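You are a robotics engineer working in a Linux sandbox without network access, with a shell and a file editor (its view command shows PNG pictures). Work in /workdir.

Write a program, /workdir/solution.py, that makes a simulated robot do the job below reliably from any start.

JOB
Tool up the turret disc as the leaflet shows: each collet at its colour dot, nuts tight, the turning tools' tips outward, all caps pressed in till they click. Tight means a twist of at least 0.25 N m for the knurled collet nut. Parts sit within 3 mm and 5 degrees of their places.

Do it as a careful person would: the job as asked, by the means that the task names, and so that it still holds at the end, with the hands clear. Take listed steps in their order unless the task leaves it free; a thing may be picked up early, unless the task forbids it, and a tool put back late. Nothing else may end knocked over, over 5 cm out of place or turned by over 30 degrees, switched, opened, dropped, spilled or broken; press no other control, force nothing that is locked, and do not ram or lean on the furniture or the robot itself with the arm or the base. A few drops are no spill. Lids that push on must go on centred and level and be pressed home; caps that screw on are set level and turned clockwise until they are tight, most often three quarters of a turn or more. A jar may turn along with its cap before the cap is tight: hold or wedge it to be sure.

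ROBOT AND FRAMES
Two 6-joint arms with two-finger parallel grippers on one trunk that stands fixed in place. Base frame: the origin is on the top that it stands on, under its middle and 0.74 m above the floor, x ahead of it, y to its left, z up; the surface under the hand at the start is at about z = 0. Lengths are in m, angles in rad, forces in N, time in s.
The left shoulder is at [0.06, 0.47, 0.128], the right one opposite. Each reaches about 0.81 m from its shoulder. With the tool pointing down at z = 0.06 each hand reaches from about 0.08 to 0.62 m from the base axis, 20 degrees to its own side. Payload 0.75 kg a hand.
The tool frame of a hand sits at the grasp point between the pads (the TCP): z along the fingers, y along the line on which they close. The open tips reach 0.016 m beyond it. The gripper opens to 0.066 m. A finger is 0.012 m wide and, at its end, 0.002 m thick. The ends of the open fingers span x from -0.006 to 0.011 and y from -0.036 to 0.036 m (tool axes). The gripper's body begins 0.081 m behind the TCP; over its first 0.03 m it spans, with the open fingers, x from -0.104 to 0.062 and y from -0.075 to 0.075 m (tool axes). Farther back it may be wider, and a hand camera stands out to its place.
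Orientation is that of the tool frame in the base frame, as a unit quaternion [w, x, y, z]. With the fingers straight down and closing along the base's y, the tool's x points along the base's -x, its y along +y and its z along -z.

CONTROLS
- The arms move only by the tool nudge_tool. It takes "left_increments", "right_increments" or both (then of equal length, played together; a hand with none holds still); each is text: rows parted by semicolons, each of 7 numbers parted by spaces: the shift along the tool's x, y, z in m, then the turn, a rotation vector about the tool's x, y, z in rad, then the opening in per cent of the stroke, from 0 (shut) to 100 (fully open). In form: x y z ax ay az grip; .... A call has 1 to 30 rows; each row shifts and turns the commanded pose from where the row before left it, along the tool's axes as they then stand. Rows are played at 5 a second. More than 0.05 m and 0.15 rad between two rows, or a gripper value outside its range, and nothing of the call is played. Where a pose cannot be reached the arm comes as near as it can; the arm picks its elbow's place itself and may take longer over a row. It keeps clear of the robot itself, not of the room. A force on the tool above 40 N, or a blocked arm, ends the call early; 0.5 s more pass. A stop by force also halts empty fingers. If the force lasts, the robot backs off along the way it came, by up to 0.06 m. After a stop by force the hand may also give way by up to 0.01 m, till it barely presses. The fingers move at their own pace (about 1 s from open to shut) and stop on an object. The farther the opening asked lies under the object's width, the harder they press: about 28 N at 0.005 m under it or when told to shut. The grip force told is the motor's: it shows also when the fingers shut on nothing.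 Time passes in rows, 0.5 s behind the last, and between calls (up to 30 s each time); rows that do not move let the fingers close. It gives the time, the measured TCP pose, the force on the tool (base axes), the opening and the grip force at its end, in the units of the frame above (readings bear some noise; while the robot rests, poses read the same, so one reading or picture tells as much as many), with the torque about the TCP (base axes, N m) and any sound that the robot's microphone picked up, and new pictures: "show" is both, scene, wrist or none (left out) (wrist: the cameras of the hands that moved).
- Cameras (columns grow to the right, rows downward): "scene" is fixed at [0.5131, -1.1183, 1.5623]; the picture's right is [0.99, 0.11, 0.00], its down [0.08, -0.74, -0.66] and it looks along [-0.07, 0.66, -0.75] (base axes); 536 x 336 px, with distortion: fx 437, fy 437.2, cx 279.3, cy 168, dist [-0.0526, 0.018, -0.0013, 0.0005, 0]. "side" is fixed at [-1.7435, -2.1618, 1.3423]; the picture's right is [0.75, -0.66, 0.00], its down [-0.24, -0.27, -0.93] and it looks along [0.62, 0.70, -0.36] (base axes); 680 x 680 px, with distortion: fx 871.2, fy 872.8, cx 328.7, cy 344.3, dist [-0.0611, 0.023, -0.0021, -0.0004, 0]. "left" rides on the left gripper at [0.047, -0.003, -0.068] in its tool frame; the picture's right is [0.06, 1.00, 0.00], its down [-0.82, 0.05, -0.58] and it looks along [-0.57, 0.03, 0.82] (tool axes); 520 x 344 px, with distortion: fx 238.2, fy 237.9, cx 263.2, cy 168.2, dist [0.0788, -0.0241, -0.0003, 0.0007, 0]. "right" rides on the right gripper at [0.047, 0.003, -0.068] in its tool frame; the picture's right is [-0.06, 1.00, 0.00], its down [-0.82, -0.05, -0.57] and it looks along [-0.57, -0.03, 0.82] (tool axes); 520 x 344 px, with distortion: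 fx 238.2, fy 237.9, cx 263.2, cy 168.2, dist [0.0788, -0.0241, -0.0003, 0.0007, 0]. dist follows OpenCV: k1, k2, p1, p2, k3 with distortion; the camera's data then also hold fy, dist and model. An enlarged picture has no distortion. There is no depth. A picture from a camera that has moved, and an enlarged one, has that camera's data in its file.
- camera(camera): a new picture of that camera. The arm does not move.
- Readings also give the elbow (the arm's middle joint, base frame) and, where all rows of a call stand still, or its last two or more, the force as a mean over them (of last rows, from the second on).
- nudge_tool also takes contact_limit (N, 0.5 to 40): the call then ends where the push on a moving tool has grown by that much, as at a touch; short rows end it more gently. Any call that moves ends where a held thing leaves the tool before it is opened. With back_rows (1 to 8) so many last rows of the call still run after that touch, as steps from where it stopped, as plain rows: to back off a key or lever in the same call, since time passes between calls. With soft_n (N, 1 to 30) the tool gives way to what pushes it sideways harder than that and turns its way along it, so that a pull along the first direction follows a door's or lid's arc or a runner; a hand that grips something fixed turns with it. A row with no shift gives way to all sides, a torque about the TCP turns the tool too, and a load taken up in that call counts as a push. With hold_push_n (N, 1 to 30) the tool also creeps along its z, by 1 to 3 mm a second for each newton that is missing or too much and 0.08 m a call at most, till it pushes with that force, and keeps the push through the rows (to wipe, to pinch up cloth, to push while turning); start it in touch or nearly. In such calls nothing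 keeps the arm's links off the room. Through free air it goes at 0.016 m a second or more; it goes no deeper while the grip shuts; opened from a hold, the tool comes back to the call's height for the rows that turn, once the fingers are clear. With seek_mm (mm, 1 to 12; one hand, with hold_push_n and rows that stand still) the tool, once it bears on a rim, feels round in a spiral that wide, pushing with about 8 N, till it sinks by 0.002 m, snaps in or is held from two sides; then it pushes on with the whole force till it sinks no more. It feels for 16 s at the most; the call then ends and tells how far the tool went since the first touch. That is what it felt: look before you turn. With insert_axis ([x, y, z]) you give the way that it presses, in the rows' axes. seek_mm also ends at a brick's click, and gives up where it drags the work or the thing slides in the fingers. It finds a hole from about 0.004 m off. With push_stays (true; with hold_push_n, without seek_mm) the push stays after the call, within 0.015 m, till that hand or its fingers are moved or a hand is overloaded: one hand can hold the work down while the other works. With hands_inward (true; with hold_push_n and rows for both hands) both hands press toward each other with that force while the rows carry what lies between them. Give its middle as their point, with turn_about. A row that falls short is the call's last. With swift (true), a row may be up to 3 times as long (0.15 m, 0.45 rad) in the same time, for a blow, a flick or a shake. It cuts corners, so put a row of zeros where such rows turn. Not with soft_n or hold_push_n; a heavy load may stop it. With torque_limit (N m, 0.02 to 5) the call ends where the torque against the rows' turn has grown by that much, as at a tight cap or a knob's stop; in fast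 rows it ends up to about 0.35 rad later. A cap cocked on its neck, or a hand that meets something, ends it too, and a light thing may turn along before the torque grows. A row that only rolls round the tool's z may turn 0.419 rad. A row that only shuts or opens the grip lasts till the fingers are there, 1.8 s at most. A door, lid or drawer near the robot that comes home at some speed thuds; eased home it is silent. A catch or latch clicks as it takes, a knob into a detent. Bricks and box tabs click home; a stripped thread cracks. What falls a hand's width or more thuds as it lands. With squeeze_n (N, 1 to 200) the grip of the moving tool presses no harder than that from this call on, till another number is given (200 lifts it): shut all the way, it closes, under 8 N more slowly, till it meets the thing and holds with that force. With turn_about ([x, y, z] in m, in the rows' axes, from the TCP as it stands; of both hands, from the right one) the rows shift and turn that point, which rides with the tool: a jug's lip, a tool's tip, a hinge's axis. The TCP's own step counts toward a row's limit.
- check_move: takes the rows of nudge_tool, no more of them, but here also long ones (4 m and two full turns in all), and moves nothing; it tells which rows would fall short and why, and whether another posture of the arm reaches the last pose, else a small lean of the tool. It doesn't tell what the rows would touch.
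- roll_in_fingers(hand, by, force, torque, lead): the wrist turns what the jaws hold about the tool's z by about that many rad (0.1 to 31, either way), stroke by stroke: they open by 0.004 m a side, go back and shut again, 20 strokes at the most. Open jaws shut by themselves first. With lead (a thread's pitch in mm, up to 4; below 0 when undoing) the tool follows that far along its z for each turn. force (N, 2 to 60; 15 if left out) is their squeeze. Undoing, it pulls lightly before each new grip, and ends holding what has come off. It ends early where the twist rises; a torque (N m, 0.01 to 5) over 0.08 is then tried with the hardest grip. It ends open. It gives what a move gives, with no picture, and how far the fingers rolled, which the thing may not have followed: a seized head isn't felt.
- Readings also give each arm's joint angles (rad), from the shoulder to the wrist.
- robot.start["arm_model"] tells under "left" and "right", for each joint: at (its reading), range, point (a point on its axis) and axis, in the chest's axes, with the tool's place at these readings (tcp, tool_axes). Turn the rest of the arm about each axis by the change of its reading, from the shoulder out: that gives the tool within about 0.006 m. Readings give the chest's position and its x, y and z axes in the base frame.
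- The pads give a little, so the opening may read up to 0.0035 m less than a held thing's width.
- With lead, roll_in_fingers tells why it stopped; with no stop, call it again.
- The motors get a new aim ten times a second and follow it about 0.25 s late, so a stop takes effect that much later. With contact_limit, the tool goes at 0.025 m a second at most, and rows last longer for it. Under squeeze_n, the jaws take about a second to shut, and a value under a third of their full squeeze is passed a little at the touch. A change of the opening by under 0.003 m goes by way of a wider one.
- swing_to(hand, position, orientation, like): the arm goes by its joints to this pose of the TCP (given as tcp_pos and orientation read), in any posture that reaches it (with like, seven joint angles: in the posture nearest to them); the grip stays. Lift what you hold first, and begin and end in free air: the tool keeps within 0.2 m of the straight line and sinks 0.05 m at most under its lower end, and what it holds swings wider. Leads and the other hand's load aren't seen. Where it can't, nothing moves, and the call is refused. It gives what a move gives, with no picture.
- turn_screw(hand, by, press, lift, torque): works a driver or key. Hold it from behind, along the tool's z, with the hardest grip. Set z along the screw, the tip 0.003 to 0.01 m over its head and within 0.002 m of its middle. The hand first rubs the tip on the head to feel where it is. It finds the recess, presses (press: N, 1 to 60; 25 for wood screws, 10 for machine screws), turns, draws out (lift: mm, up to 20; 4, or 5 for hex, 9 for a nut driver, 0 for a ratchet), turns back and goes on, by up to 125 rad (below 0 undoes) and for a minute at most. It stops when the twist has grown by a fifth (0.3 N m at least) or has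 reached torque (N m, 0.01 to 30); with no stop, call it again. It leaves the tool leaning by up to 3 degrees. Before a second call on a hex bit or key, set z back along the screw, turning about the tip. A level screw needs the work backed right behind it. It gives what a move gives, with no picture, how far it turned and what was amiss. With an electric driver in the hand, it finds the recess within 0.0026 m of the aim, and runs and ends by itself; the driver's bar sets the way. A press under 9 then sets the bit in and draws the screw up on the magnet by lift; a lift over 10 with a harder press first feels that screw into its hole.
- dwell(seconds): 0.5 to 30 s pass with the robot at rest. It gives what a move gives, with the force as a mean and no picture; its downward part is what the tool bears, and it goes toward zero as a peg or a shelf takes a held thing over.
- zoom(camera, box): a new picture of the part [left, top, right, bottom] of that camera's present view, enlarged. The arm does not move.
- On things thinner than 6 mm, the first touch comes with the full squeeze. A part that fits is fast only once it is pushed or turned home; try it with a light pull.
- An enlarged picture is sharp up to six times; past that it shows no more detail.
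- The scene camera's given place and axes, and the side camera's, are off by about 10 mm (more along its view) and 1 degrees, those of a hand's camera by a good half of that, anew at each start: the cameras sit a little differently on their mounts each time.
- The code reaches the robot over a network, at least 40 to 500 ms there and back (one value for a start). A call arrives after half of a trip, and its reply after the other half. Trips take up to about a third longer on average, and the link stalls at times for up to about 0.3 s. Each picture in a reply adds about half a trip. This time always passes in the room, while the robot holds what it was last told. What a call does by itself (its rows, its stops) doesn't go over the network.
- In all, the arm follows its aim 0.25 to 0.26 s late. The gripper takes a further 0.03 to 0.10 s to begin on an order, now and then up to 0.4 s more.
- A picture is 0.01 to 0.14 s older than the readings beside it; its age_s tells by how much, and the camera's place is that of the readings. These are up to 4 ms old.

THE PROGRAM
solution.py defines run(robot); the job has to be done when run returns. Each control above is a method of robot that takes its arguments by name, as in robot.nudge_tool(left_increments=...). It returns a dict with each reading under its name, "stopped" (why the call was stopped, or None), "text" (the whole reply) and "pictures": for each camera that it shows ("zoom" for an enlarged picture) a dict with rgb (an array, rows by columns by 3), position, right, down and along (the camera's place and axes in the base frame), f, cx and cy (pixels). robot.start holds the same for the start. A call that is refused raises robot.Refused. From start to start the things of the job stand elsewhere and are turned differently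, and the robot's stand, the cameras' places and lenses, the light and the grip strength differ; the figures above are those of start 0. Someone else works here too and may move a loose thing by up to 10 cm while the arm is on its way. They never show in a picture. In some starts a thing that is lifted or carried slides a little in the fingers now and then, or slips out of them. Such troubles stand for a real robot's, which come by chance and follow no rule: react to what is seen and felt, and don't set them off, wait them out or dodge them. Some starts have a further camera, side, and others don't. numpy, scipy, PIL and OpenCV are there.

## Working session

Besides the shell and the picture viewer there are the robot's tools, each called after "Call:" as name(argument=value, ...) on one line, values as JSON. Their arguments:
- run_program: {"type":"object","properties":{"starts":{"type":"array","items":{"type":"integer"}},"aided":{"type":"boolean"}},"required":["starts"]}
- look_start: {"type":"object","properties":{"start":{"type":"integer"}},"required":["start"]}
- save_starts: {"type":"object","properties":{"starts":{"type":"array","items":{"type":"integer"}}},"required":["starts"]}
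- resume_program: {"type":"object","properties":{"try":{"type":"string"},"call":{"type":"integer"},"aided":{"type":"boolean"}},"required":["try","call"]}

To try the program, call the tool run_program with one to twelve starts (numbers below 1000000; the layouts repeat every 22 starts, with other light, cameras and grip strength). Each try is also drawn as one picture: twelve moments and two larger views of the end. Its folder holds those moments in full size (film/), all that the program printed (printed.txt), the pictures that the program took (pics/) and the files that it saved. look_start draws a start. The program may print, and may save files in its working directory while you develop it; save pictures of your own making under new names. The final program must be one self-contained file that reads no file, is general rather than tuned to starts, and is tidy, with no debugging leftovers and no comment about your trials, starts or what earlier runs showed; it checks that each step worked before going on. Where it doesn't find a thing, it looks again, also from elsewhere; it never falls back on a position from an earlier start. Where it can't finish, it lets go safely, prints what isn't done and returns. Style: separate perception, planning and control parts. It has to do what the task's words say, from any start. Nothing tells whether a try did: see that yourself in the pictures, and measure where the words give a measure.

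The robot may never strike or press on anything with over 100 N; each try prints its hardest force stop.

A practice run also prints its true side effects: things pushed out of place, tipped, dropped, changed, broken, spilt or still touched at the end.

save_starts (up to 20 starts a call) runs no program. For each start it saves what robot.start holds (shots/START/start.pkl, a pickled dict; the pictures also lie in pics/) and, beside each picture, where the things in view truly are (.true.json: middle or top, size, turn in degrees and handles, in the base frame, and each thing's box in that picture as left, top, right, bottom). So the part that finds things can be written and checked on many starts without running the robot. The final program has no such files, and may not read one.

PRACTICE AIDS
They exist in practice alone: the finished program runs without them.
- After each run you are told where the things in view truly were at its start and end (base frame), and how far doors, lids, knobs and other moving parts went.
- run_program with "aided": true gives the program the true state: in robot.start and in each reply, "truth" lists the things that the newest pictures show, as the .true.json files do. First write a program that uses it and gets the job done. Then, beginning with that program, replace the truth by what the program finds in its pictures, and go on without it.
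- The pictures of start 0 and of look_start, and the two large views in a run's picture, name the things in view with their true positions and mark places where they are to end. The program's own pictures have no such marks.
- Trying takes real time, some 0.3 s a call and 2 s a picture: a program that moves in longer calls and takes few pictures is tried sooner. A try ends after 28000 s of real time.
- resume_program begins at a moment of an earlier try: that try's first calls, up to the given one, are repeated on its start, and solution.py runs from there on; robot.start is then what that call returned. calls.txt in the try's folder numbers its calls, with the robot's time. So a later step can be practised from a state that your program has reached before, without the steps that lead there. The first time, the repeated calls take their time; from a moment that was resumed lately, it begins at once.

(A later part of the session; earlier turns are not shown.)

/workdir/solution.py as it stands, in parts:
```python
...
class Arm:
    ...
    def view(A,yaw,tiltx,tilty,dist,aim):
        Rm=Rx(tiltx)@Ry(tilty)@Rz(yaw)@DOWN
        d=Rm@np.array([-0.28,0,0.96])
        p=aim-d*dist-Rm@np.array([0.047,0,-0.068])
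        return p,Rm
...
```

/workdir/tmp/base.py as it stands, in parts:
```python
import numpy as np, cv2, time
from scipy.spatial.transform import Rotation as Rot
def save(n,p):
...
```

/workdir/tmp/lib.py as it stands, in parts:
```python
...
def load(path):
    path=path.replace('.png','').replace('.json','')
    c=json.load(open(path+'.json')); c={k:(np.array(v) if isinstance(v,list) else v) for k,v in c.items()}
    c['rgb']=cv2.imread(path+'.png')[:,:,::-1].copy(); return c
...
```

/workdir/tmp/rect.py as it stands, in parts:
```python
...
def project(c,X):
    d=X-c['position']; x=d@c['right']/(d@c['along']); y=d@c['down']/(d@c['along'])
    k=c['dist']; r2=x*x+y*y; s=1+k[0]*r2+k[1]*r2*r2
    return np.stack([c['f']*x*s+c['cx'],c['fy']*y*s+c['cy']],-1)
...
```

View /workdir/tmp/v.png

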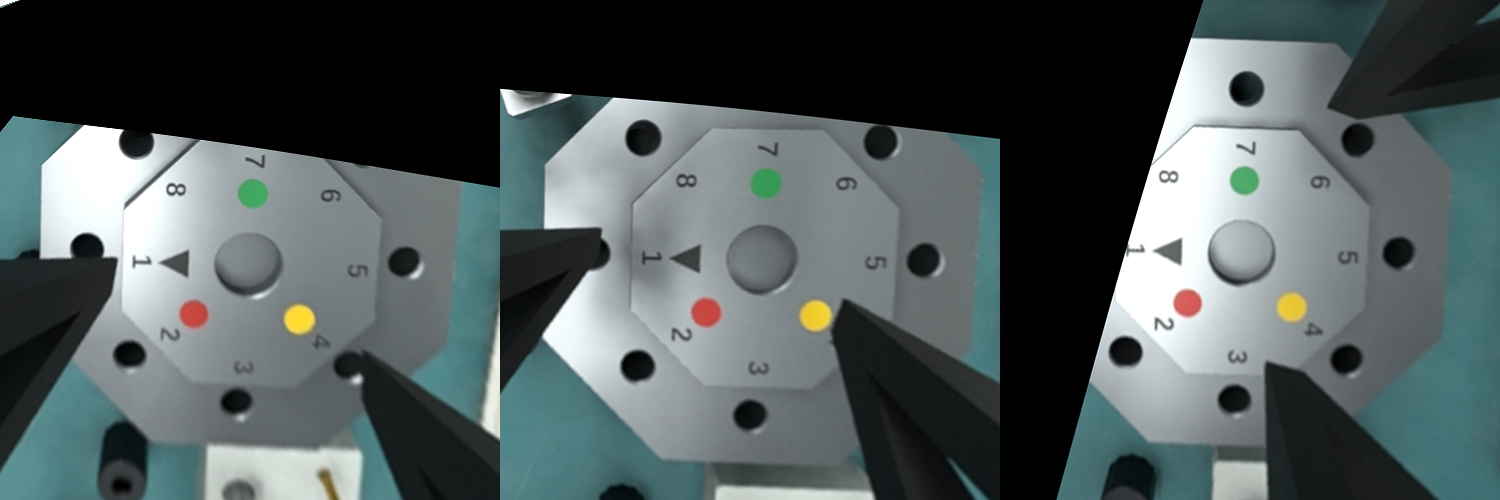

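```bash
mkdir -p /workdir/src; cd /workdir; cat > src/a_geometry.py <<'E'
import math

import cv2
import numpy as np
from scipy.optimize import least_squares
from scipy.spatial.transform import Rotation

MM = 0.001
DEG = math.pi / 180
X_AXIS, Y_AXIS, UP = np.eye(3)


# =============================================================================
# Geometry
# =============================================================================

def unit(v):
    v = np.asarray(v, float)
    return v / np.maximum(np.linalg.norm(v, axis=-1, keepdims=True), 1e-12)


def rot(vector):
    """Rotation matrix of a rotation vector."""
    return cv2.Rodrigues(np.asarray(vector, float))[0]


def rotvec(matrix):
    return Rotation.from_matrix(matrix).as_rotvec()


def pose(position=(0, 0, 0), axes=np.eye(3)):
    frame = np.eye(4)
    frame[:3, :3] = axes
    frame[:3, 3] = position
    return frame


def shift(x=0.0, y=0.0, z=0.0):
    return pose((x, y, z))


def turn(axis, angle):
    return pose(axes=rot(np.asarray(axis, float) * angle))


def twist(values):
    """Pose from a shift and a rotation vector."""
    return pose(values[:3], rot(values[3:6]))


def untwist(frame):
    return np.concatenate([frame[:3, 3], rotvec(frame[:3, :3])])


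def inverse(frame):
    return pose(-frame[:3, :3].T @ frame[:3, 3], frame[:3, :3].T)


def apply(frame, points):
    return np.asarray(points) @ frame[:3, :3].T + frame[:3, 3]


def angle_between(a, b):
    return math.acos(np.clip(unit(a) @ unit(b), -1, 1))


def wrap(angle, period=2 * math.pi):
    return (angle + period / 2) % period - period / 2


def swing(a, b):
    """Smallest rotation that takes direction a to direction b."""
    axis = np.cross(unit(a), unit(b))
    if np.linalg.norm(axis) < 1e-9:
        axis = np.cross(a, X_AXIS if abs(unit(a)[0]) < 0.9 else Y_AXIS)
    return rot(unit(axis) * angle_between(a, b))


def heading(frame):
    return math.atan2(frame[1, 0], frame[0, 0])


def rectangle(half_x, half_y, corner=0.0):
    """Anticlockwise outline, with its corners cut off if asked."""
    x, y, c = half_x, half_y, corner
    if not corner:
        return np.array([(x, y), (-x, y), (-x, -y), (x, -y)])
    return np.array([(x, y - c), (x - c, y), (c - x, y), (-x, y - c),
                     (-x, c - y), (c - x, -y), (x - c, -y), (x, c - y)])


def regular(sides, apothem):
    angles = (np.arange(sides) + 0.5) * 2 * math.pi / sides
    return np.column_stack([np.cos(angles), np.sin(angles)]) * apothem / math.cos(math.pi / sides)


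class Shape:
    """A body as convex solids plus points along the edges that a camera can see.

    The builders take millimetres; everything stored is in metres.
    """

    def __init__(self, spacing=2.0):
        self.spacing = spacing
        self.edges = np.zeros((0, 13))   # point, tangent, the two faces' normals, weight
        self.cones = []                  # round faces, whose outline depends on the view
        self.solids = []                 # (normals, offsets, corners)

    def _add(self, points, tangents, normal_a, normal_b, weight):
        columns = np.broadcast_arrays(points * MM, tangents, normal_a, normal_b)
        rows = np.hstack(columns + (np.full((len(points), 1), weight),))
        self.edges = np.vstack([self.edges, rows])

    def line(self, start, end, normal_a, normal_b, weight=1.0):
        start, end = np.asarray(start, float), np.asarray(end, float)
        count = max(1, round(np.linalg.norm(end - start) / self.spacing))
        steps = (np.arange(count)[:, None] + 0.5) / count
        self._add(start + steps * (end - start), unit(end - start), unit(normal_a), unit(normal_b), weight)
        return self

    def outline(self, corners, z, weight=1.0):
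        """A polygon drawn on, or cut into, an upward face."""
        for a, b in zip(corners, np.roll(corners, -1, axis=0)):
            self.line((*a, z), (*b, z), UP, UP, weight)
        return self

    def circle(self, radius, z, centre=(0, 0), faces=((0, 1), (0, 1)), weight=1.0):
        """A ring edge; faces gives the (radial, axial) normals on its two sides."""
        count = max(16, round(2 * math.pi * radius / self.spacing))
        angles = np.arange(count) * 2 * math.pi / count
        radial = np.column_stack([np.cos(angles), np.sin(angles), np.zeros(count)])
        normals = [unit(radial * out + UP * up) for out, up in faces]
        self._add(radial * radius + (*centre, z), np.cross(UP, radial), *normals, weight)
        return self

    def solid(self, corners):
        corners = np.asarray(corners, float) * MM
        planes = np.unique(np.round(ConvexHull(corners).equations, 7), axis=0)
        self.solids.append((planes[:, :3], -planes[:, 3], corners))
        return self

    def prism(self, corners, bottom, top, weight=1.0, foot=1.0):
        corners = np.asarray(corners, float)
        following = np.roll(corners, -1, axis=0)
        sides = unit(np.cross(np.pad(following - corners, ((0, 0), (0, 1))), UP))
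        for i, (a, b) in enumerate(zip(corners, following)):
            self.line((*a, top), (*b, top), UP, sides[i], weight)
            if foot:
                self.line((*a, bottom), (*b, bottom), -UP, sides[i], weight * foot)
            self.line((*a, bottom), (*a, top), sides[i - 1], sides[i], weight)
        return self.solid([(*c, z) for c in corners for z in (bottom, top)])

    def lathe(self, profile, centre=(0, 0), weight=1.0):
        """A convex turned body; profile lists (radius, z) from the bottom up."""
        profile = np.asarray(profile, float)
        steps = np.diff(profile, axis=0)
        normals = np.vstack([(0, -1), unit(steps[:, ::-1] * (1, -1)), (0, 1)])
        for i, (radius, z) in enumerate(profile):
            self.circle(radius, z, centre, normals[i:i + 2], weight)
        for a, b, normal in zip(profile, profile[1:], normals[1:]):
            count = round(np.linalg.norm(b - a) / self.spacing)
            if count:
                along = a + (np.arange(count)[:, None] + 0.5) / count * (b - a)
                self.cones.append((along * MM, normal, np.array([*centre, 0]) * MM, weight))
        ring = regular(20, math.cos(math.pi / 20))
        return self.solid([(*(c * radius + centre), z) for radius, z in profile for c in ring])

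    def corners(self):
        return np.vstack([corners for _, _, corners in self.solids])

    def hides(self, points, eye, margin=0.0):
        """Whether the body, grown by margin, lies between the eye and each point."""
        rays = eye - points
        lengths = np.linalg.norm(rays, axis=1)
        rays = rays / lengths[:, None]
        hidden = np.zeros(len(points), bool)
        for normals, offsets, _ in self.solids:
            slope = rays @ normals.T
            slope[np.abs(slope) < 1e-9] = 1e-9
            reach = (offsets + margin - points @ normals.T) / slope
            enter = np.maximum(np.where(slope < 0, reach, -np.inf).max(axis=1), 0)
            leave = np.minimum(np.where(slope > 0, reach, np.inf).min(axis=1), lengths)
            hidden |= leave - enter > 1.5 * MM
        return hidden

    def depth_of(self, points):
        """How far each point is inside the body; negative outside."""
        return np.max([(offsets - points @ normals.T).min(axis=1) for normals, offsets, _ in self.solids], axis=0)

    def seen_from(self, eye):
        """Points, tangents and weights of the edges that are visible from the eye."""
        sight = unit(eye - self.edges[:, :3])
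        facing = np.maximum((sight * self.edges[:, 6:9]).sum(1), (sight * self.edges[:, 9:12]).sum(1))
        rows = [self.edges[facing > 0.03][:, [0, 1, 2, 3, 4, 5, 12]]]
        for along, (out, up), centre, weight in self.cones:
            x, y, z = eye - centre
            radius, height = along[0]
            cosine = (out * radius - up * (z - height)) / (out * math.hypot(x, y) + 1e-12)
            if abs(cosine) < 1:
                for angle in math.atan2(y, x) + np.array([1, -1]) * math.acos(cosine):
                    radial = np.array([math.cos(angle), math.sin(angle), 0])
                    points = centre + along[:, :1] * radial + along[:, 1:] * UP
                    rows.append(np.hstack([points, np.tile([*(out * UP - up * radial), weight], (len(points), 1))]))
        rows = np.vstack(rows)
        rows = rows[~self.hides(rows[:, :3], eye)]
        return rows[:, :3], rows[:, 3:6], rows[:, 6]
E
sed -i 's/^from scipy.spatial.transform import Rotation/from scipy.spatial import ConvexHull\nfrom scipy.spatial.transform import Rotation/' src/a_geometry.py
cat > src/c_view.py <<'E'
# =============================================================================
# Perception: pictures and edge fitting
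# =============================================================================

class View:
    """A picture with its lens; frame is the camera's pose (right, down, along)."""

    def __init__(self, picture):
        self.rgb = np.ascontiguousarray(picture["rgb"], np.uint8)
        self.height, self.width = self.rgb.shape[:2]
        self.focal = np.array([picture["f"], picture.get("fy", picture["f"])], float)
        self.centre = np.array([picture["cx"], picture["cy"]], float)
        self.dist = np.array(picture.get("dist", np.zeros(5)), float)
        axes = np.column_stack([picture["right"], picture["down"], picture["along"]])
        self.frame = pose(picture["position"], Rotation.from_matrix(axes).as_matrix())
        self.blocked = np.zeros((self.height, self.width), bool)
        self.tones = cv2.GaussianBlur(np.log(self.rgb.astype(np.float32) + 25), (0, 0), 0.7)

    def project(self, points):
        """Pixels of points that are given in the camera's frame."""
        xy = points[..., :2] / np.maximum(points[..., 2:], 1e-3)
        x, y = xy[..., 0], xy[..., 1]
        k1, k2, p1, p2, _ = self.dist
        r2 = np.minimum(x * x + y * y, 2.5)
        scale = 1 + k1 * r2 + k2 * r2 * r2
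        bent = np.stack([x * scale + 2 * p1 * x * y + p2 * (r2 + 2 * x * x),
                         y * scale + 2 * p2 * x * y + p1 * (r2 + 2 * y * y)], axis=-1)
        return bent * self.focal + self.centre

    def pixels(self, points):
        return self.project(apply(inverse(self.frame), points))

    def rays(self, pixels):
        """Directions in the camera's frame, scaled to unit depth."""
        lens = np.array([[self.focal[0], 0, self.centre[0]], [0, self.focal[1], self.centre[1]], [0, 0, 1]])
        xy = cv2.undistortPoints(np.asarray(pixels, float).reshape(-1, 1, 2), lens, self.dist)[:, 0]
        return np.column_stack([xy, np.ones(len(xy))])

    def on_level(self, pixels, z):
        """Where the rays through the pixels meet the level plane at height z."""
        rays = self.rays(pixels) @ self.frame[:3, :3].T
        eye = self.frame[:3, 3]
        return eye + rays * ((z - eye[2]) / np.minimum(rays[:, 2], -1e-3))[:, None]

    def shows(self, pixels, border=2):
        u, v = np.rint(np.clip(pixels, -1e4, 1e4)).astype(int).T
        inside = (u >= border) & (v >= border) & (u < self.width - border) & (v < self.height - border)
        return inside & ~self.blocked[np.clip(v, 0, self.height - 1), np.clip(u, 0, self.width - 1)]

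    def edge_profiles(self, pixels, normals, reach):
        """Edge strength along each normal, from -reach to reach pixels."""
        steps = np.arange(-reach - 1, reach + 2)[None, :, None]
        total = 0
        for aside in (-1.2, 0, 1.2):
            spots = pixels[:, None] + steps * normals[:, None] + aside * (normals[:, ::-1] * (1, -1))[:, None]
            total = total + cv2.remap(self.tones, spots.astype(np.float32), None, cv2.INTER_LINEAR,
                                      borderMode=cv2.BORDER_REPLICATE)
        return np.linalg.norm(total[:, 2:] - total[:, :-2], axis=2) / 6


def outline_in(view, shape, in_camera, others=()):
    """The shape's visible edge points with their pixels, picture normals and weights.

    others lists (shape, pose in the camera) of things that may stand in the way.
    """
    points, tangents, weights = shape.seen_from(inverse(in_camera)[:3, 3])
    spots = apply(in_camera, points)
    pixels = view.project(spots)
    steps = view.project(apply(in_camera, points + tangents * 1e-4)) - pixels
    keep = view.shows(pixels) & (spots[:, 2] > 0.01)
    for other, frame in others:
        back = inverse(frame)
        keep[keep] = ~other.hides(apply(back, spots[keep]), back[:3, 3])
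    return points[keep], pixels[keep], unit(steps[keep, ::-1] * (1, -1)), weights[keep]


def match_edges(view, shape, in_camera, reach, others=()):
    """For each visible edge point, the picture's best edge within reach pixels.

    Returns the points, their normals, the matched pixels, the matches' weights
    and the points' own weights.
    """
    points, pixels, normals, weights = outline_in(view, shape, in_camera, others)
    if not len(points):
        return points, normals, pixels, weights, weights
    reach = max(2, int(round(reach)))
    strength = view.edge_profiles(pixels, normals, reach + 1)
    left, middle, right = strength[:, :-2], strength[:, 1:-1], strength[:, 2:]
    offsets = np.arange(-reach, reach + 1)
    floor = max(0.02, 1.5 * np.percentile(strength, 30))
    quality = np.clip((middle - floor) / (middle + floor), 0, 1) * ((middle >= left) & (middle > right))
    best = np.argmax(quality * np.exp(-0.5 * (offsets / (0.7 * reach)) ** 2), axis=1)
    pick = np.arange(len(points)), best
    fine = 0.5 * (left - right)[pick] / np.minimum((left - 2 * middle + right)[pick], -1e-6)
    found = pixels + normals * (offsets[best] + np.clip(fine, -0.5, 0.5))[:, None]
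    return points, normals, found, weights * quality[pick] * view.shows(found), weights
E
cat > tmp/dev.py <<'E'
import glob,os,sys,pickle,json,time
_src=''.join(open(f).read()+'\n\n' for f in sorted(glob.glob('/workdir/src/*.py')) if os.path.basename(f)<os.environ.get('UPTO','z'))
open('/workdir/tmp/_all.py','w').write(_src)
exec(compile(_src,'/workdir/tmp/_all.py','exec'))
np.set_printoptions(precision=3,suppress=True,linewidth=170)
def draw(view,items,scale=2,box=None):
    im=cv2.resize(view.rgb[:,:,::-1],None,fx=scale,fy=scale,interpolation=cv2.INTER_CUBIC)
    cols=[(0,0,255),(0,255,255),(255,0,255),(0,255,0)]
    for k,(shape,T) in enumerate(items):
        _,px,_,_=outline_in(view,shape,T)
        for u,v in (px+0.5)*scale-0.5: cv2.circle(im,(int(round(u)),int(round(v))),0 if scale<2 else 1,cols[k%4],-1)
    return im
def grid(ims,nc,path='/workdir/tmp/v.png'):
    h=max(i.shape[0] for i in ims); w=max(i.shape[1] for i in ims)
    ims=[np.pad(i,((0,h-i.shape[0]),(0,w-i.shape[1]),(0,0))) for i in ims]
    while len(ims)%nc: ims.append(np.zeros_like(ims[0]))
    cv2.imwrite(path,np.vstack([np.hstack(ims[i:i+nc]) for i in range(0,len(ims),nc)]))
def loadpic(path):
    path=path.replace('.png','').replace('.json','')
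    c=json.load(open(path+'.json')); c['rgb']=cv2.imread(path+'.png')[:,:,::-1].copy(); return c
E
cat > tmp/discfit.py <<'E'
exec(open('/workdir/tmp/dev.py').read())
names='Rs rh hub hh out rd dot rc'.split()
par=np.array([95,9.5,71.5,6,125,42,9,18.5])
def disc(par):
    Rs,rh,hub,hh,out,rd,dot,rc=par
    s=Shape(3.0)
    s.outline(regular(8,out),0); s.outline(regular(8,hub),hh)
    s.solid([(*c,z) for c in regular(8,hub) for z in (0,hh)])
    for k in range(8):
        a=k*45*DEG; s.circle(rh,0,(Rs*math.cos(a),Rs*math.sin(a)))
        if k in(1,3,6): s.circle(dot,hh,(rd*math.cos(a),rd*math.sin(a)),weight=2)
    s.circle(rc,hh)
    return s
def fingermask(views):
    m=np.max([cv2.GaussianBlur(v.rgb.max(2),(5,5),0) for v in views],0)<75
    return cv2.dilate(m.astype(np.uint8),np.ones((7,7)))>0
def dots(view):
    hsv=cv2.cvtColor(view.rgb,cv2.COLOR_RGB2HSV); h,s,v=[hsv[...,i].astype(int) for i in range(3)]
    M=[((h<7)|(h>172))&(s>120)&(v>50),(h>17)&(h<33)&(s>130)&(v>60),(h>58)&(h<78)&(s>110)&(v>40)]
    return [cv2.connectedComponentsWithStats(m.astype(np.uint8)) for m in M]
def gn(view,shape,T,reaches,prior=None):
    for reach in reaches:
        P,N,F,w,w0=match_edges(view,shape,T,reach)
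        for it in range(3):
            f=lambda x:((view.project(apply(T@twist(x),P))-F)*N).sum(1)
            r=f(np.zeros(6)); J=np.column_stack([(f(e*1e-5)-r)/1e-5 for e in np.eye(6)])
            ww=w/(1+(r/(0.3*reach))**2)**2
            H=J.T@(J*ww[:,None])+np.diag([1e4]*3+[1e2]*3)*(30 if reach>4 else 0.1)
            T=T@twist(-np.linalg.solve(H,J.T@(ww*r)))
    return T,(w*(abs(r)<1)).sum()/max(w0.sum(),1),len(P),H
if __name__=='__main__':
    S=disc(par); W=pose((0.373,0.11,0.055))@turn(UP,178*DEG)
    allv=[]
    for st in (0,22,44):
        D=pickle.load(open(f'runs/009_start{st}/cal.pkl','rb'))['data']
        for side in('left','right'):
            dd=[d for d in D if d['side']==side]; V=[View(d['cam']) for d in dd]
            fm=fingermask(V)
            if side=='right': fm=fm&(cv2.dilate(fml.astype(np.uint8),np.ones((61,61)))>0)
            else: fml=fm
            for d,v in zip(dd,V):
                v.blocked=fm; T=inverse(v.frame)@W
                exp=v.project(apply(T,np.array([[42*math.cos(k*45*DEG),42*math.sin(k*45*DEG),6] for k in(1,3,6)])*MM))
                offs=[]
                for (n,l,stt,c),e in zip(dots(v),exp):
                    ok=[i for i in range(1,n) if stt[i,4]>60 and np.linalg.norm(c[i]-e)<45]
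                    if ok: offs.append(c[max(ok,key=lambda i:stt[i,4])]-e)
                o=np.median(offs,0) if offs else np.zeros(2)
                best=None
                for ya in(0,-0.06,0.06):
                  for dz in (0,-0.01,0.01):
                    T0=shift(*(o*T[2,3]/238),0)@T@turn(UP,ya)@shift(z=dz)
                    r=gn(v,S,T0,[10,8,6,4,3,2,2])
                    if best is None or r[1]>best[1]: best=r
                allv.append(dict(st=st,side=side,d=d,v=v,T=best[0],q=best[1],n=best[2]))
        print([round(a['q'],2) for a in allv if a['st']==st])
    pickle.dump([{k:(x if k!='v' else x.blocked) for k,x in a.items()} for a in allv],open('tmp/allv.pkl','wb'))
    grid([draw(allv[i]['v'],[(S,allv[i]['T'])],1) for i in(0,3,5,11,31,35)],3)
E
time python3 tmp/discfit.py
```

```text
[np.float64(0.36), np.float64(0.34), np.float64(0.39), np.float64(0.38), np.float64(0.35), np.float64(0.38), np.float64(0.34), np.float64(0.37), np.float64(0.36), np.float64(0.3), np.float64(0.35), np.float64(0.39), np.float64(0.35), np.float64(0.39), np.float64(0.37), np.float64(0.41), np.float64(0.37), np.float64(0.34), np.float64(0.37), np.float64(0.39), np.float64(0.35), np.float64(0.35), np.float64(0.36), np.float64(0.38), np.float64(0.35), np.float64(0.36), np.float64(0.36), np.float64(0.4), np.float64(0.41), np.float64(0.43), np.float64(0.18), np.float64(0.19), np.float64(0.18), np.float64(0.18), np.float64(0.24), np.float64(0.14), np.float64(0.23), np.float64(0.19), np.float64(0.15), np.float64(0.16), np.float64(0.18), np.float64(0.22), np.float64(0.2), np.float64(0.18)]
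[np.float64(0.34), np.float64(0.28), np.float64(0.37), np.float64(0.36), np.float64(0.24), np.float64(0.36), np.float64(0.3), np.float64(0.36), np.float64(0.36), np.float64(0.25), np.float64(0.31), np.float64(0.22), np.float64(0.35), np.float64(0.36), np.float64(0.3), np.float64(0.35), np.float64(0.24), np.float64(0.36), np.float64(0.32), np.float64(0.37), np.float64(0.3), np.float64(0.35), np.float64(0.23), np.float64(0.37), np.float64(0.36), np.float64(0.21), np.float64(0.18), np.float64(0.39), np.float64(0.39), np.float64(0.42), np.float64(0.29), np.float64(0.25), np.float64(0.31), np.float64(0.3), np.float64(0.23), np.float64(0.22), np.float64(0.29), np.float64(0.19), np.float64(0.24), np.float64(0.25), np.float64(0.3), np.float64(0.25), np.float64(0.24), np.float64(0.24)]
[np.float64(0.32), np.float64(0.32), np.float64(0.38), np.float64(0.38), np.float64(0.37), np.float64(0.36), np.float64(0.34), np.float64(0.35), np.float64(0.34), np.float64(0.31), np.float64(0.34), np.float64(0.39), np.float64(0.36), np.float64(0.35), np.float64(0.3), np.float64(0.39), np.float64(0.37), np.float64(0.35), np.float64(0.32), np.float64(0.36), np.float64(0.35), np.float64(0.34), np.float64(0.37), np.float64(0.36), np.float64(0.35), np.float64(0.36), np.float64(0.34), np.float64(0.36), np.float64(0.39), np.float64(0.39), np.float64(0.34), np.float64(0.25), np.float64(0.36), np.float64(0.3), np.float64(0.36), np.float64(0.28), np.float64(0.37), np.float64(0.36), np.float64(0.36), np.float64(0.34), np.float64(0.33), np.float64(0.39), np.float64(0.31), np.float64(0.29)]
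real	0m31.804s
user	0m31.059s
sys	0m0.757s
```

View /workdir/tmp/v.png

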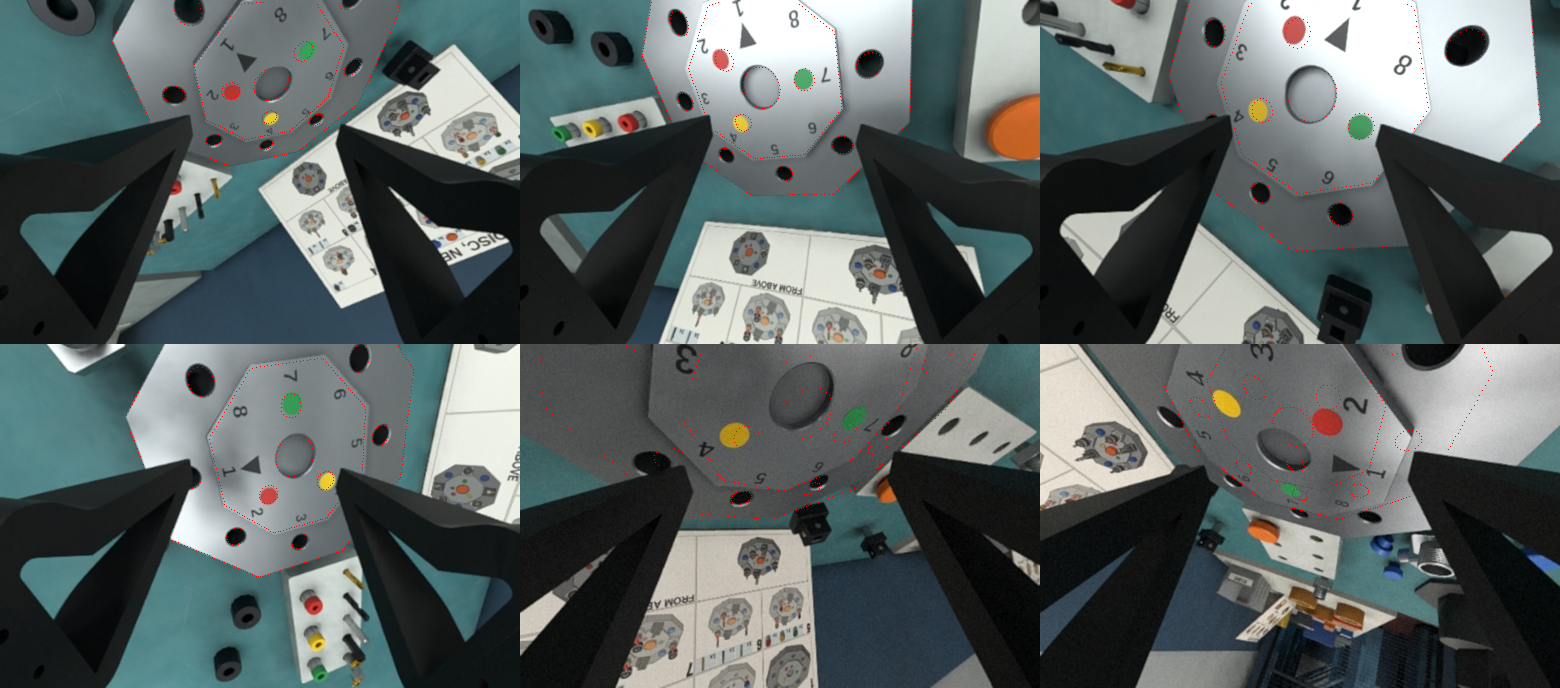

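```bash
cd /workdir; cat >> tmp/dev.py <<'E'
from scipy.spatial import cKDTree
def refine_params(fn,par,obs,reaches,free=None,prior=None,names=None,others=None):
    """obs: list of dict(v,T); joint GN over shape parameters, each view's pose free"""
    par=np.array(par,float); free=list(range(len(par))) if free is None else free
    for reach in reaches:
        S=fn(par); Sd=[fn(par+1e-3*np.eye(len(par))[i]) for i in free]
        A=np.eye(len(free))*0.5; b=np.zeros(len(free)); keep=[]; res=[]
        for o in obs:
            v,T=o['v'],o['T']; P,N,F,w,w0=match_edges(v,S,T,reach*o.get('k',1),o.get('others',()))
            if len(P)<10: continue
            f=lambda T,P:((v.project(apply(T,P))-F)*N).sum(1)
            r=f(T,P); J=np.column_stack([(f(T@twist(e*1e-5),P)-r)/1e-5 for e in np.eye(6)])
            eye=inverse(T)[:3,3]; K=[]
            for s in Sd:
                Q=s.seen_from(eye)[0]; d,i=cKDTree(Q).query(P); K.append(np.where(d<1e-5,(f(T,Q[i])-r)/1e-3,0))
            K=np.column_stack(K); ww=w/(1+(r/(0.3*reach*o.get('k',1)))**2)**2
            H=J.T@(J*ww[:,None])+np.diag(o.get('damp',[1e3]*3+[1e1]*3)); Hi=np.linalg.inv(H); C=J.T@(K*ww[:,None]); g=J.T@(ww*r)
            A+=K.T@(K*ww[:,None])-C.T@Hi@C; b+=K.T@(ww*r)-C.T@Hi@g; keep.append((o,Hi,C,g)); res.append(np.sqrt((ww*r*r).sum()/ww.sum()))
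        dp=-np.linalg.solve(A,b); par[free]+=dp
        for o,Hi,C,g in keep: o['T']=o['T']@twist(-Hi@(g+C@dp))
    print(' '.join('%s=%.2f'%(n,p) for n,p in zip(names or range(len(par)),par)),'rms %.2f'%np.mean(res))
    return par
E
cat > tmp/discfit2.py <<'E'
__name__='x'; exec(open('/workdir/tmp/discfit.py').read())
A=pickle.load(open('tmp/allv.pkl','rb'))
for a in A:
    m=a['v']; a['v']=View(a['d']['cam']); a['v'].blocked=m
obs=[a for a in A if a['q']>0.33]
par=refine_params(disc,par,obs,[5,5,4,4,3,3,2,2,2,2],free=range(1,8),names=names)
S=disc(par)
for a in A:
    a['T'],a['q'],a['n'],a['H']=gn(a['v'],S,a['T'],[6,4,3,2,2])
print(np.array([a['q'] for a in A]).round(2))
# residual statistics of the readings
for a in A[:30]:
    W=a['v'].frame@a['T']; 
    print(a['side'],'%.2f'%a['q'],W[:3,3]*1000, rotvec(W[:3,:3]@rot(-UP*math.pi))/DEG, np.array(a['d']['r'][a['side']+'_joint angles']))
pickle.dump([{k:(x if k!='v' else x.blocked) for k,x in a.items()} for a in A],open('tmp/allv2.pkl','wb'))
E
time python3 tmp/discfit2.py
```

```text
Rs=95.00 rh=9.18 hub=72.91 hh=8.01 out=124.42 rd=43.04 dot=8.06 rc=19.63 rms 0.23
[0.49 0.49 0.56 0.55 0.5  0.54 0.45 0.53 0.47 0.49 0.47 0.56 0.5  0.51 0.48 0.51 0.48 0.48 0.49 0.55 0.49 0.49 0.51 0.54 0.53 0.51 0.53 0.54 0.55 0.58 0.18 0.16 0.19
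 0.17 0.23 0.13 0.23 0.19 0.13 0.18 0.19 0.15 0.2  0.18 0.5  0.25 0.57 0.54 0.5  0.55 0.37 0.54 0.5  0.22 0.51 0.21 0.5  0.51 0.5  0.52 0.48 0.48 0.48 0.54 0.51 0.5
 0.22 0.54 0.54 0.21 0.33 0.55 0.55 0.57 0.5  0.48 0.49 0.51 0.47 0.23 0.47 0.21 0.23 0.49 0.51 0.24 0.22 0.25 0.48 0.29 0.53 0.53 0.49 0.55 0.32 0.5  0.46 0.46 0.46
 0.54 0.48 0.51 0.46 0.52 0.48 0.47 0.47 0.51 0.49 0.48 0.49 0.53 0.51 0.48 0.51 0.51 0.54 0.55 0.5  0.36 0.49 0.5  0.5  0.44 0.49 0.52 0.54 0.48 0.5  0.56 0.57 0.39]
left 0.49 [376.747 106.381  65.402] [ 2.68  -1.811 -0.805] [ 1.25   0.098  0.     1.553 -0.478  1.389  0.433]
left 0.49 [375.536 104.243  61.042] [ 2.808 -1.61  -1.223] [ 1.161  0.098  0.     1.649 -0.37   1.215  0.079]
left 0.56 [366.539 106.438  52.588] [ 2.297 -0.756 -2.373] [ 0.705 -0.122  0.     1.897  0.342  1.03   1.237]
left 0.55 [369.113 111.358  54.084] [ 2.379  0.034 -1.969] [0.606 0.264 0.    1.314 0.295 1.573 0.265]
left 0.50 [376.173 107.62   60.758] [ 2.572 -0.928 -1.13 ] [ 1.091  0.489  0.     1.145 -0.4    1.669  1.093]
left 0.54 [367.9   105.02   50.997] [ 2.03  -0.358 -2.511] [0.607 0.278 0.    1.517 0.475 1.278 0.845]
left 0.45 [377.397 101.733  60.333] [ 2.658 -1.848 -1.284] [ 1.164  0.133  0.     1.714 -0.482  1.063 -0.185]
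left 0.53 [375.074 108.437  65.756] [ 2.656 -1.508 -0.798] [ 1.21   0.113  0.     1.396 -0.34   1.566  0.112]
left 0.47 [371.785 106.292  53.847] [ 2.879 -1.101 -1.762] [ 0.867 -0.07   0.     1.888 -0.03   0.929 -0.853]
left 0.49 [375.51  106.765  55.701] [ 2.635 -1.203 -1.512] [ 0.99   0.133  0.     1.669 -0.291  1.162 -0.789]
left 0.47 [374.959 105.623  66.792] [ 2.403 -1.89  -1.01 ] [ 1.276  0.171  0.     1.356 -0.374  1.529  1.471]
left 0.56 [375.835 107.479  61.824] [ 2.569 -1.283 -1.075] [ 1.148  0.248  0.     1.41  -0.412  1.539 -0.597]
left 0.50 [363.672 112.12   52.046] [ 2.558 -0.293 -2.209] [ 0.529 -0.318  0.     1.965  0.387  1.176 -0.138]
left 0.51 [378.922 104.015  63.401] [ 2.465 -1.421 -0.656] [ 1.183  0.611  0.     0.99  -0.607  1.695 -0.419]
left 0.48 [376.884 104.609  58.461] [ 2.883 -1.272 -1.346] [ 1.079  0.187  0.     1.607 -0.37   1.171  0.202]
left 0.51 [375.338 102.782  60.828] [ 2.533 -1.29  -1.284] [ 1.161  0.456  0.     1.19  -0.342  1.583 -0.531]
left 0.48 [370.587 104.026  54.483] [ 2.545 -1.664 -1.994] [ 1.002 -0.269  0.     2.183 -0.176  0.632  1.925]
left 0.48 [375.033 110.013  57.825] [ 2.468 -1.454 -1.319] [ 0.998 -0.199  0.     1.916 -0.283  1.038 -0.162]
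left 0.49 [375.32  102.881  64.099] [ 2.546 -1.716 -1.045] [ 1.258  0.358  0.     1.288 -0.417  1.552  0.422]
left 0.55 [369.184 109.515  54.588] [ 2.411 -0.17  -1.893] [ 0.744  0.347  0.     1.25   0.169  1.669 -0.106]
left 0.49 [376.423 104.552  65.943] [ 2.31  -1.96  -1.205] [ 1.251  0.119  0.     1.468 -0.394  1.351  1.838]
left 0.49 [364.463 110.232  52.183] [ 2.49  -0.337 -2.353] [ 0.579 -0.152  0.     1.859  0.372  1.213 -0.22 ]
left 0.51 [372.637 104.478  58.792] [ 2.445 -0.694 -1.154] [ 1.002  0.707  0.     0.703 -0.049  1.902  1.635]
left 0.54 [374.149 110.698  56.795] [ 2.596 -0.531 -1.451] [ 0.892  0.267  0.     1.332 -0.113  1.536  0.44 ]
left 0.53 [370.714 106.051  53.994] [ 2.519 -0.869 -2.206] [ 0.78  -0.065  0.     1.822  0.208  0.946  1.15 ]
left 0.51 [373.438 105.112  57.811] [ 2.524 -0.801 -1.423] [ 1.014  0.541  0.     1.03  -0.105  1.681  1.738]
left 0.53 [371.137 100.891  50.724] [ 2.504 -0.89  -2.511] [0.775 0.106 0.    1.838 0.291 0.731 1.506]
left 0.54 [371.656 110.595  55.798] [ 2.694 -0.393 -1.653] [ 0.726  0.106  0.     1.445  0.148  1.424 -1.134]
left 0.55 [366.298 110.869  54.804] [ 2.28  -0.119 -2.104] [0.579 0.079 0.    1.492 0.396 1.506 0.672]
left 0.58 [375.143 107.999  58.815] [ 2.626 -0.704 -1.343] [ 0.902  0.354  0.     1.148 -0.058  1.58  -0.469]
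real	0m8.402s
user	0m8.037s
sys	0m0.502s
```

```bash
cd /workdir; cat > tmp/kin.py <<'E'
exec(open('/workdir/tmp/dev.py').read())
A=pickle.load(open('tmp/allv2.pkl','rb'))
model=pickle.load(open('runs/009_start0/cal.pkl','rb'))['model']
J6=[0,1,3,4,5,6]
def chain(m,q):
    T=shift(z=0.128); out=[]
    for i in J6:
        p=np.array(m['point'][i]); a=unit(m['axis'][i])
        out.append((apply(T,p),T[:3,:3]@a))
        T=T@pose(p)@turn(a,q[i]-m['at'][i])@pose(-p)
    return out,T@pose(m['tcp'],np.array(m['tool_axes']).T)
def torques(ax,T):
    sh,el,wr=ax[1][0],ax[2][0],ax[4][0]
    masses=[(1,0.79,0.6*el+0.4*sh),(2,0.32,el+(wr-el)*0.35),(3,0.41,el+(wr-el)*0.85),(4,0.2,wr+(T[:3,3]-wr)*0.25),(5,0.65,apply(T,[-0.01,0,-0.09]))]
    return np.array([sum(np.cross(c-p,[0,0,-9.81*m])@a for k,m,c in masses if k>=j) for j,(p,a) in enumerate(ax)])
for st in(0,22,44):
  for side in('left','right'):
    B=[a for a in A if a['st']==st and a['side']==side and a['q']>0.44]
    if len(B)<9: continue
    prev=None
    for a in B:
        q=np.array(a['d']['r'][side+'_joint angles']); a['ax'],a['tool']=chain(model[side],q); a['tau']=torques(a['ax'],a['tool'])
        a['cam']=View(a['d']['cam']).frame; a['qq']=q[J6]
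    print(st,side,len(B),'fk err',np.abs([a['tool'][:3,3]-a['d']['r'][side+'_tcp_pos'] for a in B]).max())
    def res(x,mode):
        W=pose(x[:3])@turn(UP,x[3]); out=[]
        for a in B:
            d=x[10:16].copy()
            if mode>=1: d+=x[16:22]*a['tau']
            if mode>=3: d+=x[28:34]*a['qq']
            T=a['cam']
            for (p,ax),di in list(zip(a['ax'],d))[::-1]: T=pose(p)@turn(ax,di)@pose(-p)@T
            if mode>=2: T=twist(x[22:28])@T
            e=inverse(W)@T@twist(x[4:10])@a['T']
            out.append(untwist(e)/([MM]*3+[0.3*DEG]*3))
        return np.concatenate([np.ravel(out),x[4:]*10])
    for mode in(0,1,2,3):
        x=np.zeros(34); x[:4]=.372,.108,.055,3.1
        r=least_squares(res,x,args=(mode,)); x=r.x; e=r.fun[:6*len(B)].reshape(-1,6)
        print(' mode',mode,'rms mm',e[:,:3].std(0).round(2),'deg',(0.3*e[:,3:].std(0)).round(2),'disc',x[:3]*1000,round(x[3]/DEG,2))
        if mode in(1,2): print('    cam',x[4:7]*1000,x[7:10]/DEG,'off',x[10:16]/DEG,'compl',x[16:22]/DEG,'base',x[22:25]*1000,x[25:28]/DEG)
E
python3 tmp/kin.py
```

```text
0 left 30 fk err 0.0008111561363358388
 mode 0 rms mm [1.72 1.48 1.77] deg [0.13 0.16 0.1 ] disc [366.459  96.917  58.689] 179.55
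 mode 1 rms mm [1.66 1.46 1.61] deg [0.17 0.14 0.09] disc [365.476  98.343  58.052] 179.58
    cam [-1.465 -0.602  2.08 ] [-0.095  0.514 -0.736] off [-0.    -1.267  2.242  2.118 -1.517  0.239] compl [ 0.    -0.012 -0.206  0.731 -0.331  0.675] base [0. 0. 0.] [0. 0. 0.]
 mode 2 rms mm [1.66 1.46 1.6 ] deg [0.17 0.14 0.09] disc [364.64   99.455  54.493] 179.58
    cam [-1.439 -1.094  2.98 ] [-0.096  0.484 -0.689] off [ 0.    -1.06   2.29   2.103 -1.586  0.293] compl [ 0.     0.004 -0.173  1.121 -0.198  0.336] base [ 0. -0.  0.] [-0.348 -0.269 -0.   ]
 mode 3 rms mm [0.74 0.52 0.33] deg [0.12 0.13 0.15] disc [380.481 105.315  76.711] 181.23
22 left 23 fk err 0.0007100776605316328
 mode 0 rms mm [1.81 1.37 1.68] deg [0.13 0.13 0.09] disc [367.727  96.54   60.143] 179.69
 mode 1 rms mm [1.69 1.28 1.47] deg [0.19 0.13 0.07] disc [366.359  98.253  60.315] 179.76
    cam [-4.405  0.728 20.872] [ 0.124 -0.338  0.449] off [-0.    -1.151  0.538  2.189 -1.231  2.891] compl [ 0.    -0.013  0.157  0.561 -1.13   0.077] base [0. 0. 0.] [0. 0. 0.]
 mode 2 rms mm [1.67 1.29 1.48] deg [0.19 0.13 0.07] disc [367.467  97.246  63.3  ] 179.69
    cam [-4.506  1.226 19.872] [ 0.112 -0.306  0.453] off [ 0.    -1.331  0.547  2.167 -1.163  2.793] compl [-0.    -0.029  0.106  0.154 -1.281  0.314] base [ 0.  0. -0.] [0.278 0.343 0.   ]
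 mode 3 rms mm [0.76 0.47 0.28] deg [0.11 0.1  0.16] disc [379.676 105.251  79.225] 181.12
44 left 28 fk err 0.0007318589238086981
 mode 0 rms mm [1.83 1.5  1.89] deg [0.12 0.16 0.1 ] disc [366.792  97.972  59.271] 179.47
 mode 1 rms mm [1.76 1.48 1.68] deg [0.17 0.14 0.09] disc [365.951  99.177  58.464] 179.52
    cam [ 1.228 -3.818  6.37 ] [ 0.813 -0.371  0.165] off [-0.    -1.126  1.606  2.136 -1.466  0.982] compl [ 0.    -0.023 -0.076  0.688 -0.569  0.235] base [0. 0. 0.] [0. 0. 0.]
 mode 2 rms mm [1.76 1.48 1.68] deg [0.17 0.15 0.09] disc [365.734  99.568  57.162] 179.5
    cam [ 1.193 -3.989  6.664] [ 0.811 -0.361  0.161] off [ 0.    -1.047  1.63   2.121 -1.484  0.954] compl [-0.    -0.018 -0.07   0.815 -0.523  0.124] base [ 0. -0.  0.] [-0.132 -0.075  0.   ]
 mode 3 rms mm [0.74 0.51 0.38] deg [0.13 0.13 0.15] disc [381.281 106.791  76.994] 181.2
44 right 11 fk err 0.0005671739312572595
 mode 0 rms mm [0.92 1.73 1.12] deg [0.11 0.08 0.13] disc [378.551  96.837  68.417] 180.1
 mode 1 rms mm [0.92 1.18 0.76] deg [0.21 0.16 0.11] disc [383.339 109.451  54.019] 180.57
    cam [ 2.839 -3.661 12.312] [-0.516  0.059 -0.024] off [ 0.     5.004 -0.934 -0.095 -3.296 -1.504] compl [-0.    -0.28  -0.481 -0.914  3.919  3.016] base [0. 0. 0.] [0. 0. 0.]
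 mode 2 rms mm [0.81 0.9  0.67] deg [0.22 0.12 0.09] disc [389.583 124.765 115.412] 180.45
    cam [ 2.899  5.46  -3.718] [-0.54   0.033  0.123] off [ 0.    -1.031  0.5    0.121 -3.176 -1.455] compl [ 0.    -0.378 -0.923 -5.607  1.862  2.072] base [ 0. -0. -0.] [-7.068  3.548 -0.   ]
 mode 3 rms mm [0.19 0.15 0.13] deg [0.12 0.09 0.06] disc [407.756  80.045  75.278] 176.81
```

```bash
cd /workdir; sed -i "s|e=inverse(W)@T@twist(x\[4:10\])@a\['T'\]|Ts=a['T'].copy(); Ts[:3,3]*=1+x[34]; e=inverse(W)@T@twist(x[4:10])@Ts|; s|x=np.zeros(34)|x=np.zeros(35)|; s|x\[4:\]\*10\]|x[4:34]*10]|; s|round(x\[3\]/DEG,2))|round(x[3]/DEG,2),'scale',round(x[34],4))|; s|if mode in(1,2)|if mode in(0,1)|; s|for mode in(0,1,2,3)|for mode in(0,1,3)|" tmp/kin.py; python3 tmp/kin.py
```

```text
0 left 30 fk err 0.0008111561363358388
 mode 0 rms mm [0.27 0.23 0.23] deg [0.13 0.18 0.08] disc [369.469  94.262  57.945] 179.53 scale 0.0689
    cam [ -0.897   4.544 -13.672] [-0.09   0.348 -0.556] off [-0.    -0.215  0.175  2.127 -1.412  0.42 ] compl [-0.  0.  0.  0.  0.  0.] base [0. 0. 0.] [0. 0. 0.]
 mode 1 rms mm [0.3  0.19 0.27] deg [0.12 0.11 0.08] disc [369.792  94.042  55.962] 179.52 scale 0.0691
    cam [ -0.547   3.399 -11.709] [-0.096  0.076 -0.167] off [ 0.    -0.283 -0.061  2.085 -1.406  0.889] compl [0.    0.005 0.052 0.514 0.468 2.557] base [0. 0. 0.] [0. 0. 0.]
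 mode 3 rms mm [0.21 0.22 0.18] deg [0.12 0.1  0.06] disc [372.199  92.209  60.204] 179.4 scale 0.0706
22 left 23 fk err 0.0007100776605316328
 mode 0 rms mm [0.28 0.28 0.19] deg [0.13 0.14 0.08] disc [371.088  94.046  58.508] 179.66 scale 0.0682
    cam [-4.77   5.92   8.052] [ 0.221  0.468 -0.762] off [ 0.    -0.211  0.064  2.142 -1.353  1.359] compl [0. 0. 0. 0. 0. 0.] base [0. 0. 0.] [0. 0. 0.]
 mode 1 rms mm [0.32 0.24 0.23] deg [0.11 0.11 0.09] disc [371.456  93.765  56.659] 179.66 scale 0.0685
    cam [-4.86   4.993  9.657] [ 0.213  0.551 -0.896] off [-0.    -0.223 -0.522  2.113 -1.358  1.202] compl [0.    0.004 0.138 0.379 0.289 1.089] base [0. 0. 0.] [0. 0. 0.]
 mode 3 rms mm [0.17 0.2  0.17] deg [0.1  0.09 0.07] disc [373.717  91.129  60.932] 179.39 scale 0.0729
44 left 28 fk err 0.0007318589238086981
 mode 0 rms mm [0.27 0.23 0.29] deg [0.12 0.18 0.08] disc [369.847  95.217  58.346] 179.45 scale 0.0705
    cam [ 0.651  1.124 -9.411] [ 0.833  0.301 -0.844] off [ 0.    -0.207  0.1    2.13  -1.381 -0.306] compl [0. 0. 0. 0. 0. 0.] base [0. 0. 0.] [0. 0. 0.]
 mode 1 rms mm [0.32 0.2  0.32] deg [0.11 0.12 0.07] disc [370.253  94.853  56.457] 179.42 scale 0.0707
    cam [ 0.875  0.082 -7.595] [ 0.83   0.138 -0.616] off [ 0.    -0.163  0.034  2.095 -1.373 -0.045] compl [-0.    -0.005 -0.004  0.442  0.461  2.369] base [0. 0. 0.] [0. 0. 0.]
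 mode 3 rms mm [0.21 0.21 0.21] deg [0.11 0.11 0.06] disc [372.974  93.4    60.173] 179.34 scale 0.0712
44 right 11 fk err 0.0005671739312572595
 mode 0 rms mm [0.26 0.14 0.22] deg [0.09 0.07 0.07] disc [380.369 100.162  57.46 ] 180.21 scale 0.0702
    cam [ 2.077  0.048 -2.07 ] [-0.483  0.424 -0.296] off [-0.     0.461 -0.109 -0.509 -2.522 -0.566] compl [0. 0. 0. 0. 0. 0.] base [0. 0. 0.] [0. 0. 0.]
 mode 1 rms mm [0.21 0.11 0.18] deg [0.08 0.07 0.06] disc [380.035  99.033  58.602] 180.18 scale 0.073
    cam [ 1.963  0.042 -2.3  ] [-0.477  0.479 -0.349] off [-0.    -0.315 -0.254 -0.553 -2.496 -0.461] compl [-0.     0.055  0.094  0.195  0.139  2.117] base [0. 0. 0.] [0. 0. 0.]
 mode 3 rms mm [0.16 0.14 0.07] deg [0.07 0.07 0.05] disc [382.115  98.607  61.839] 179.71 scale 0.0698
```

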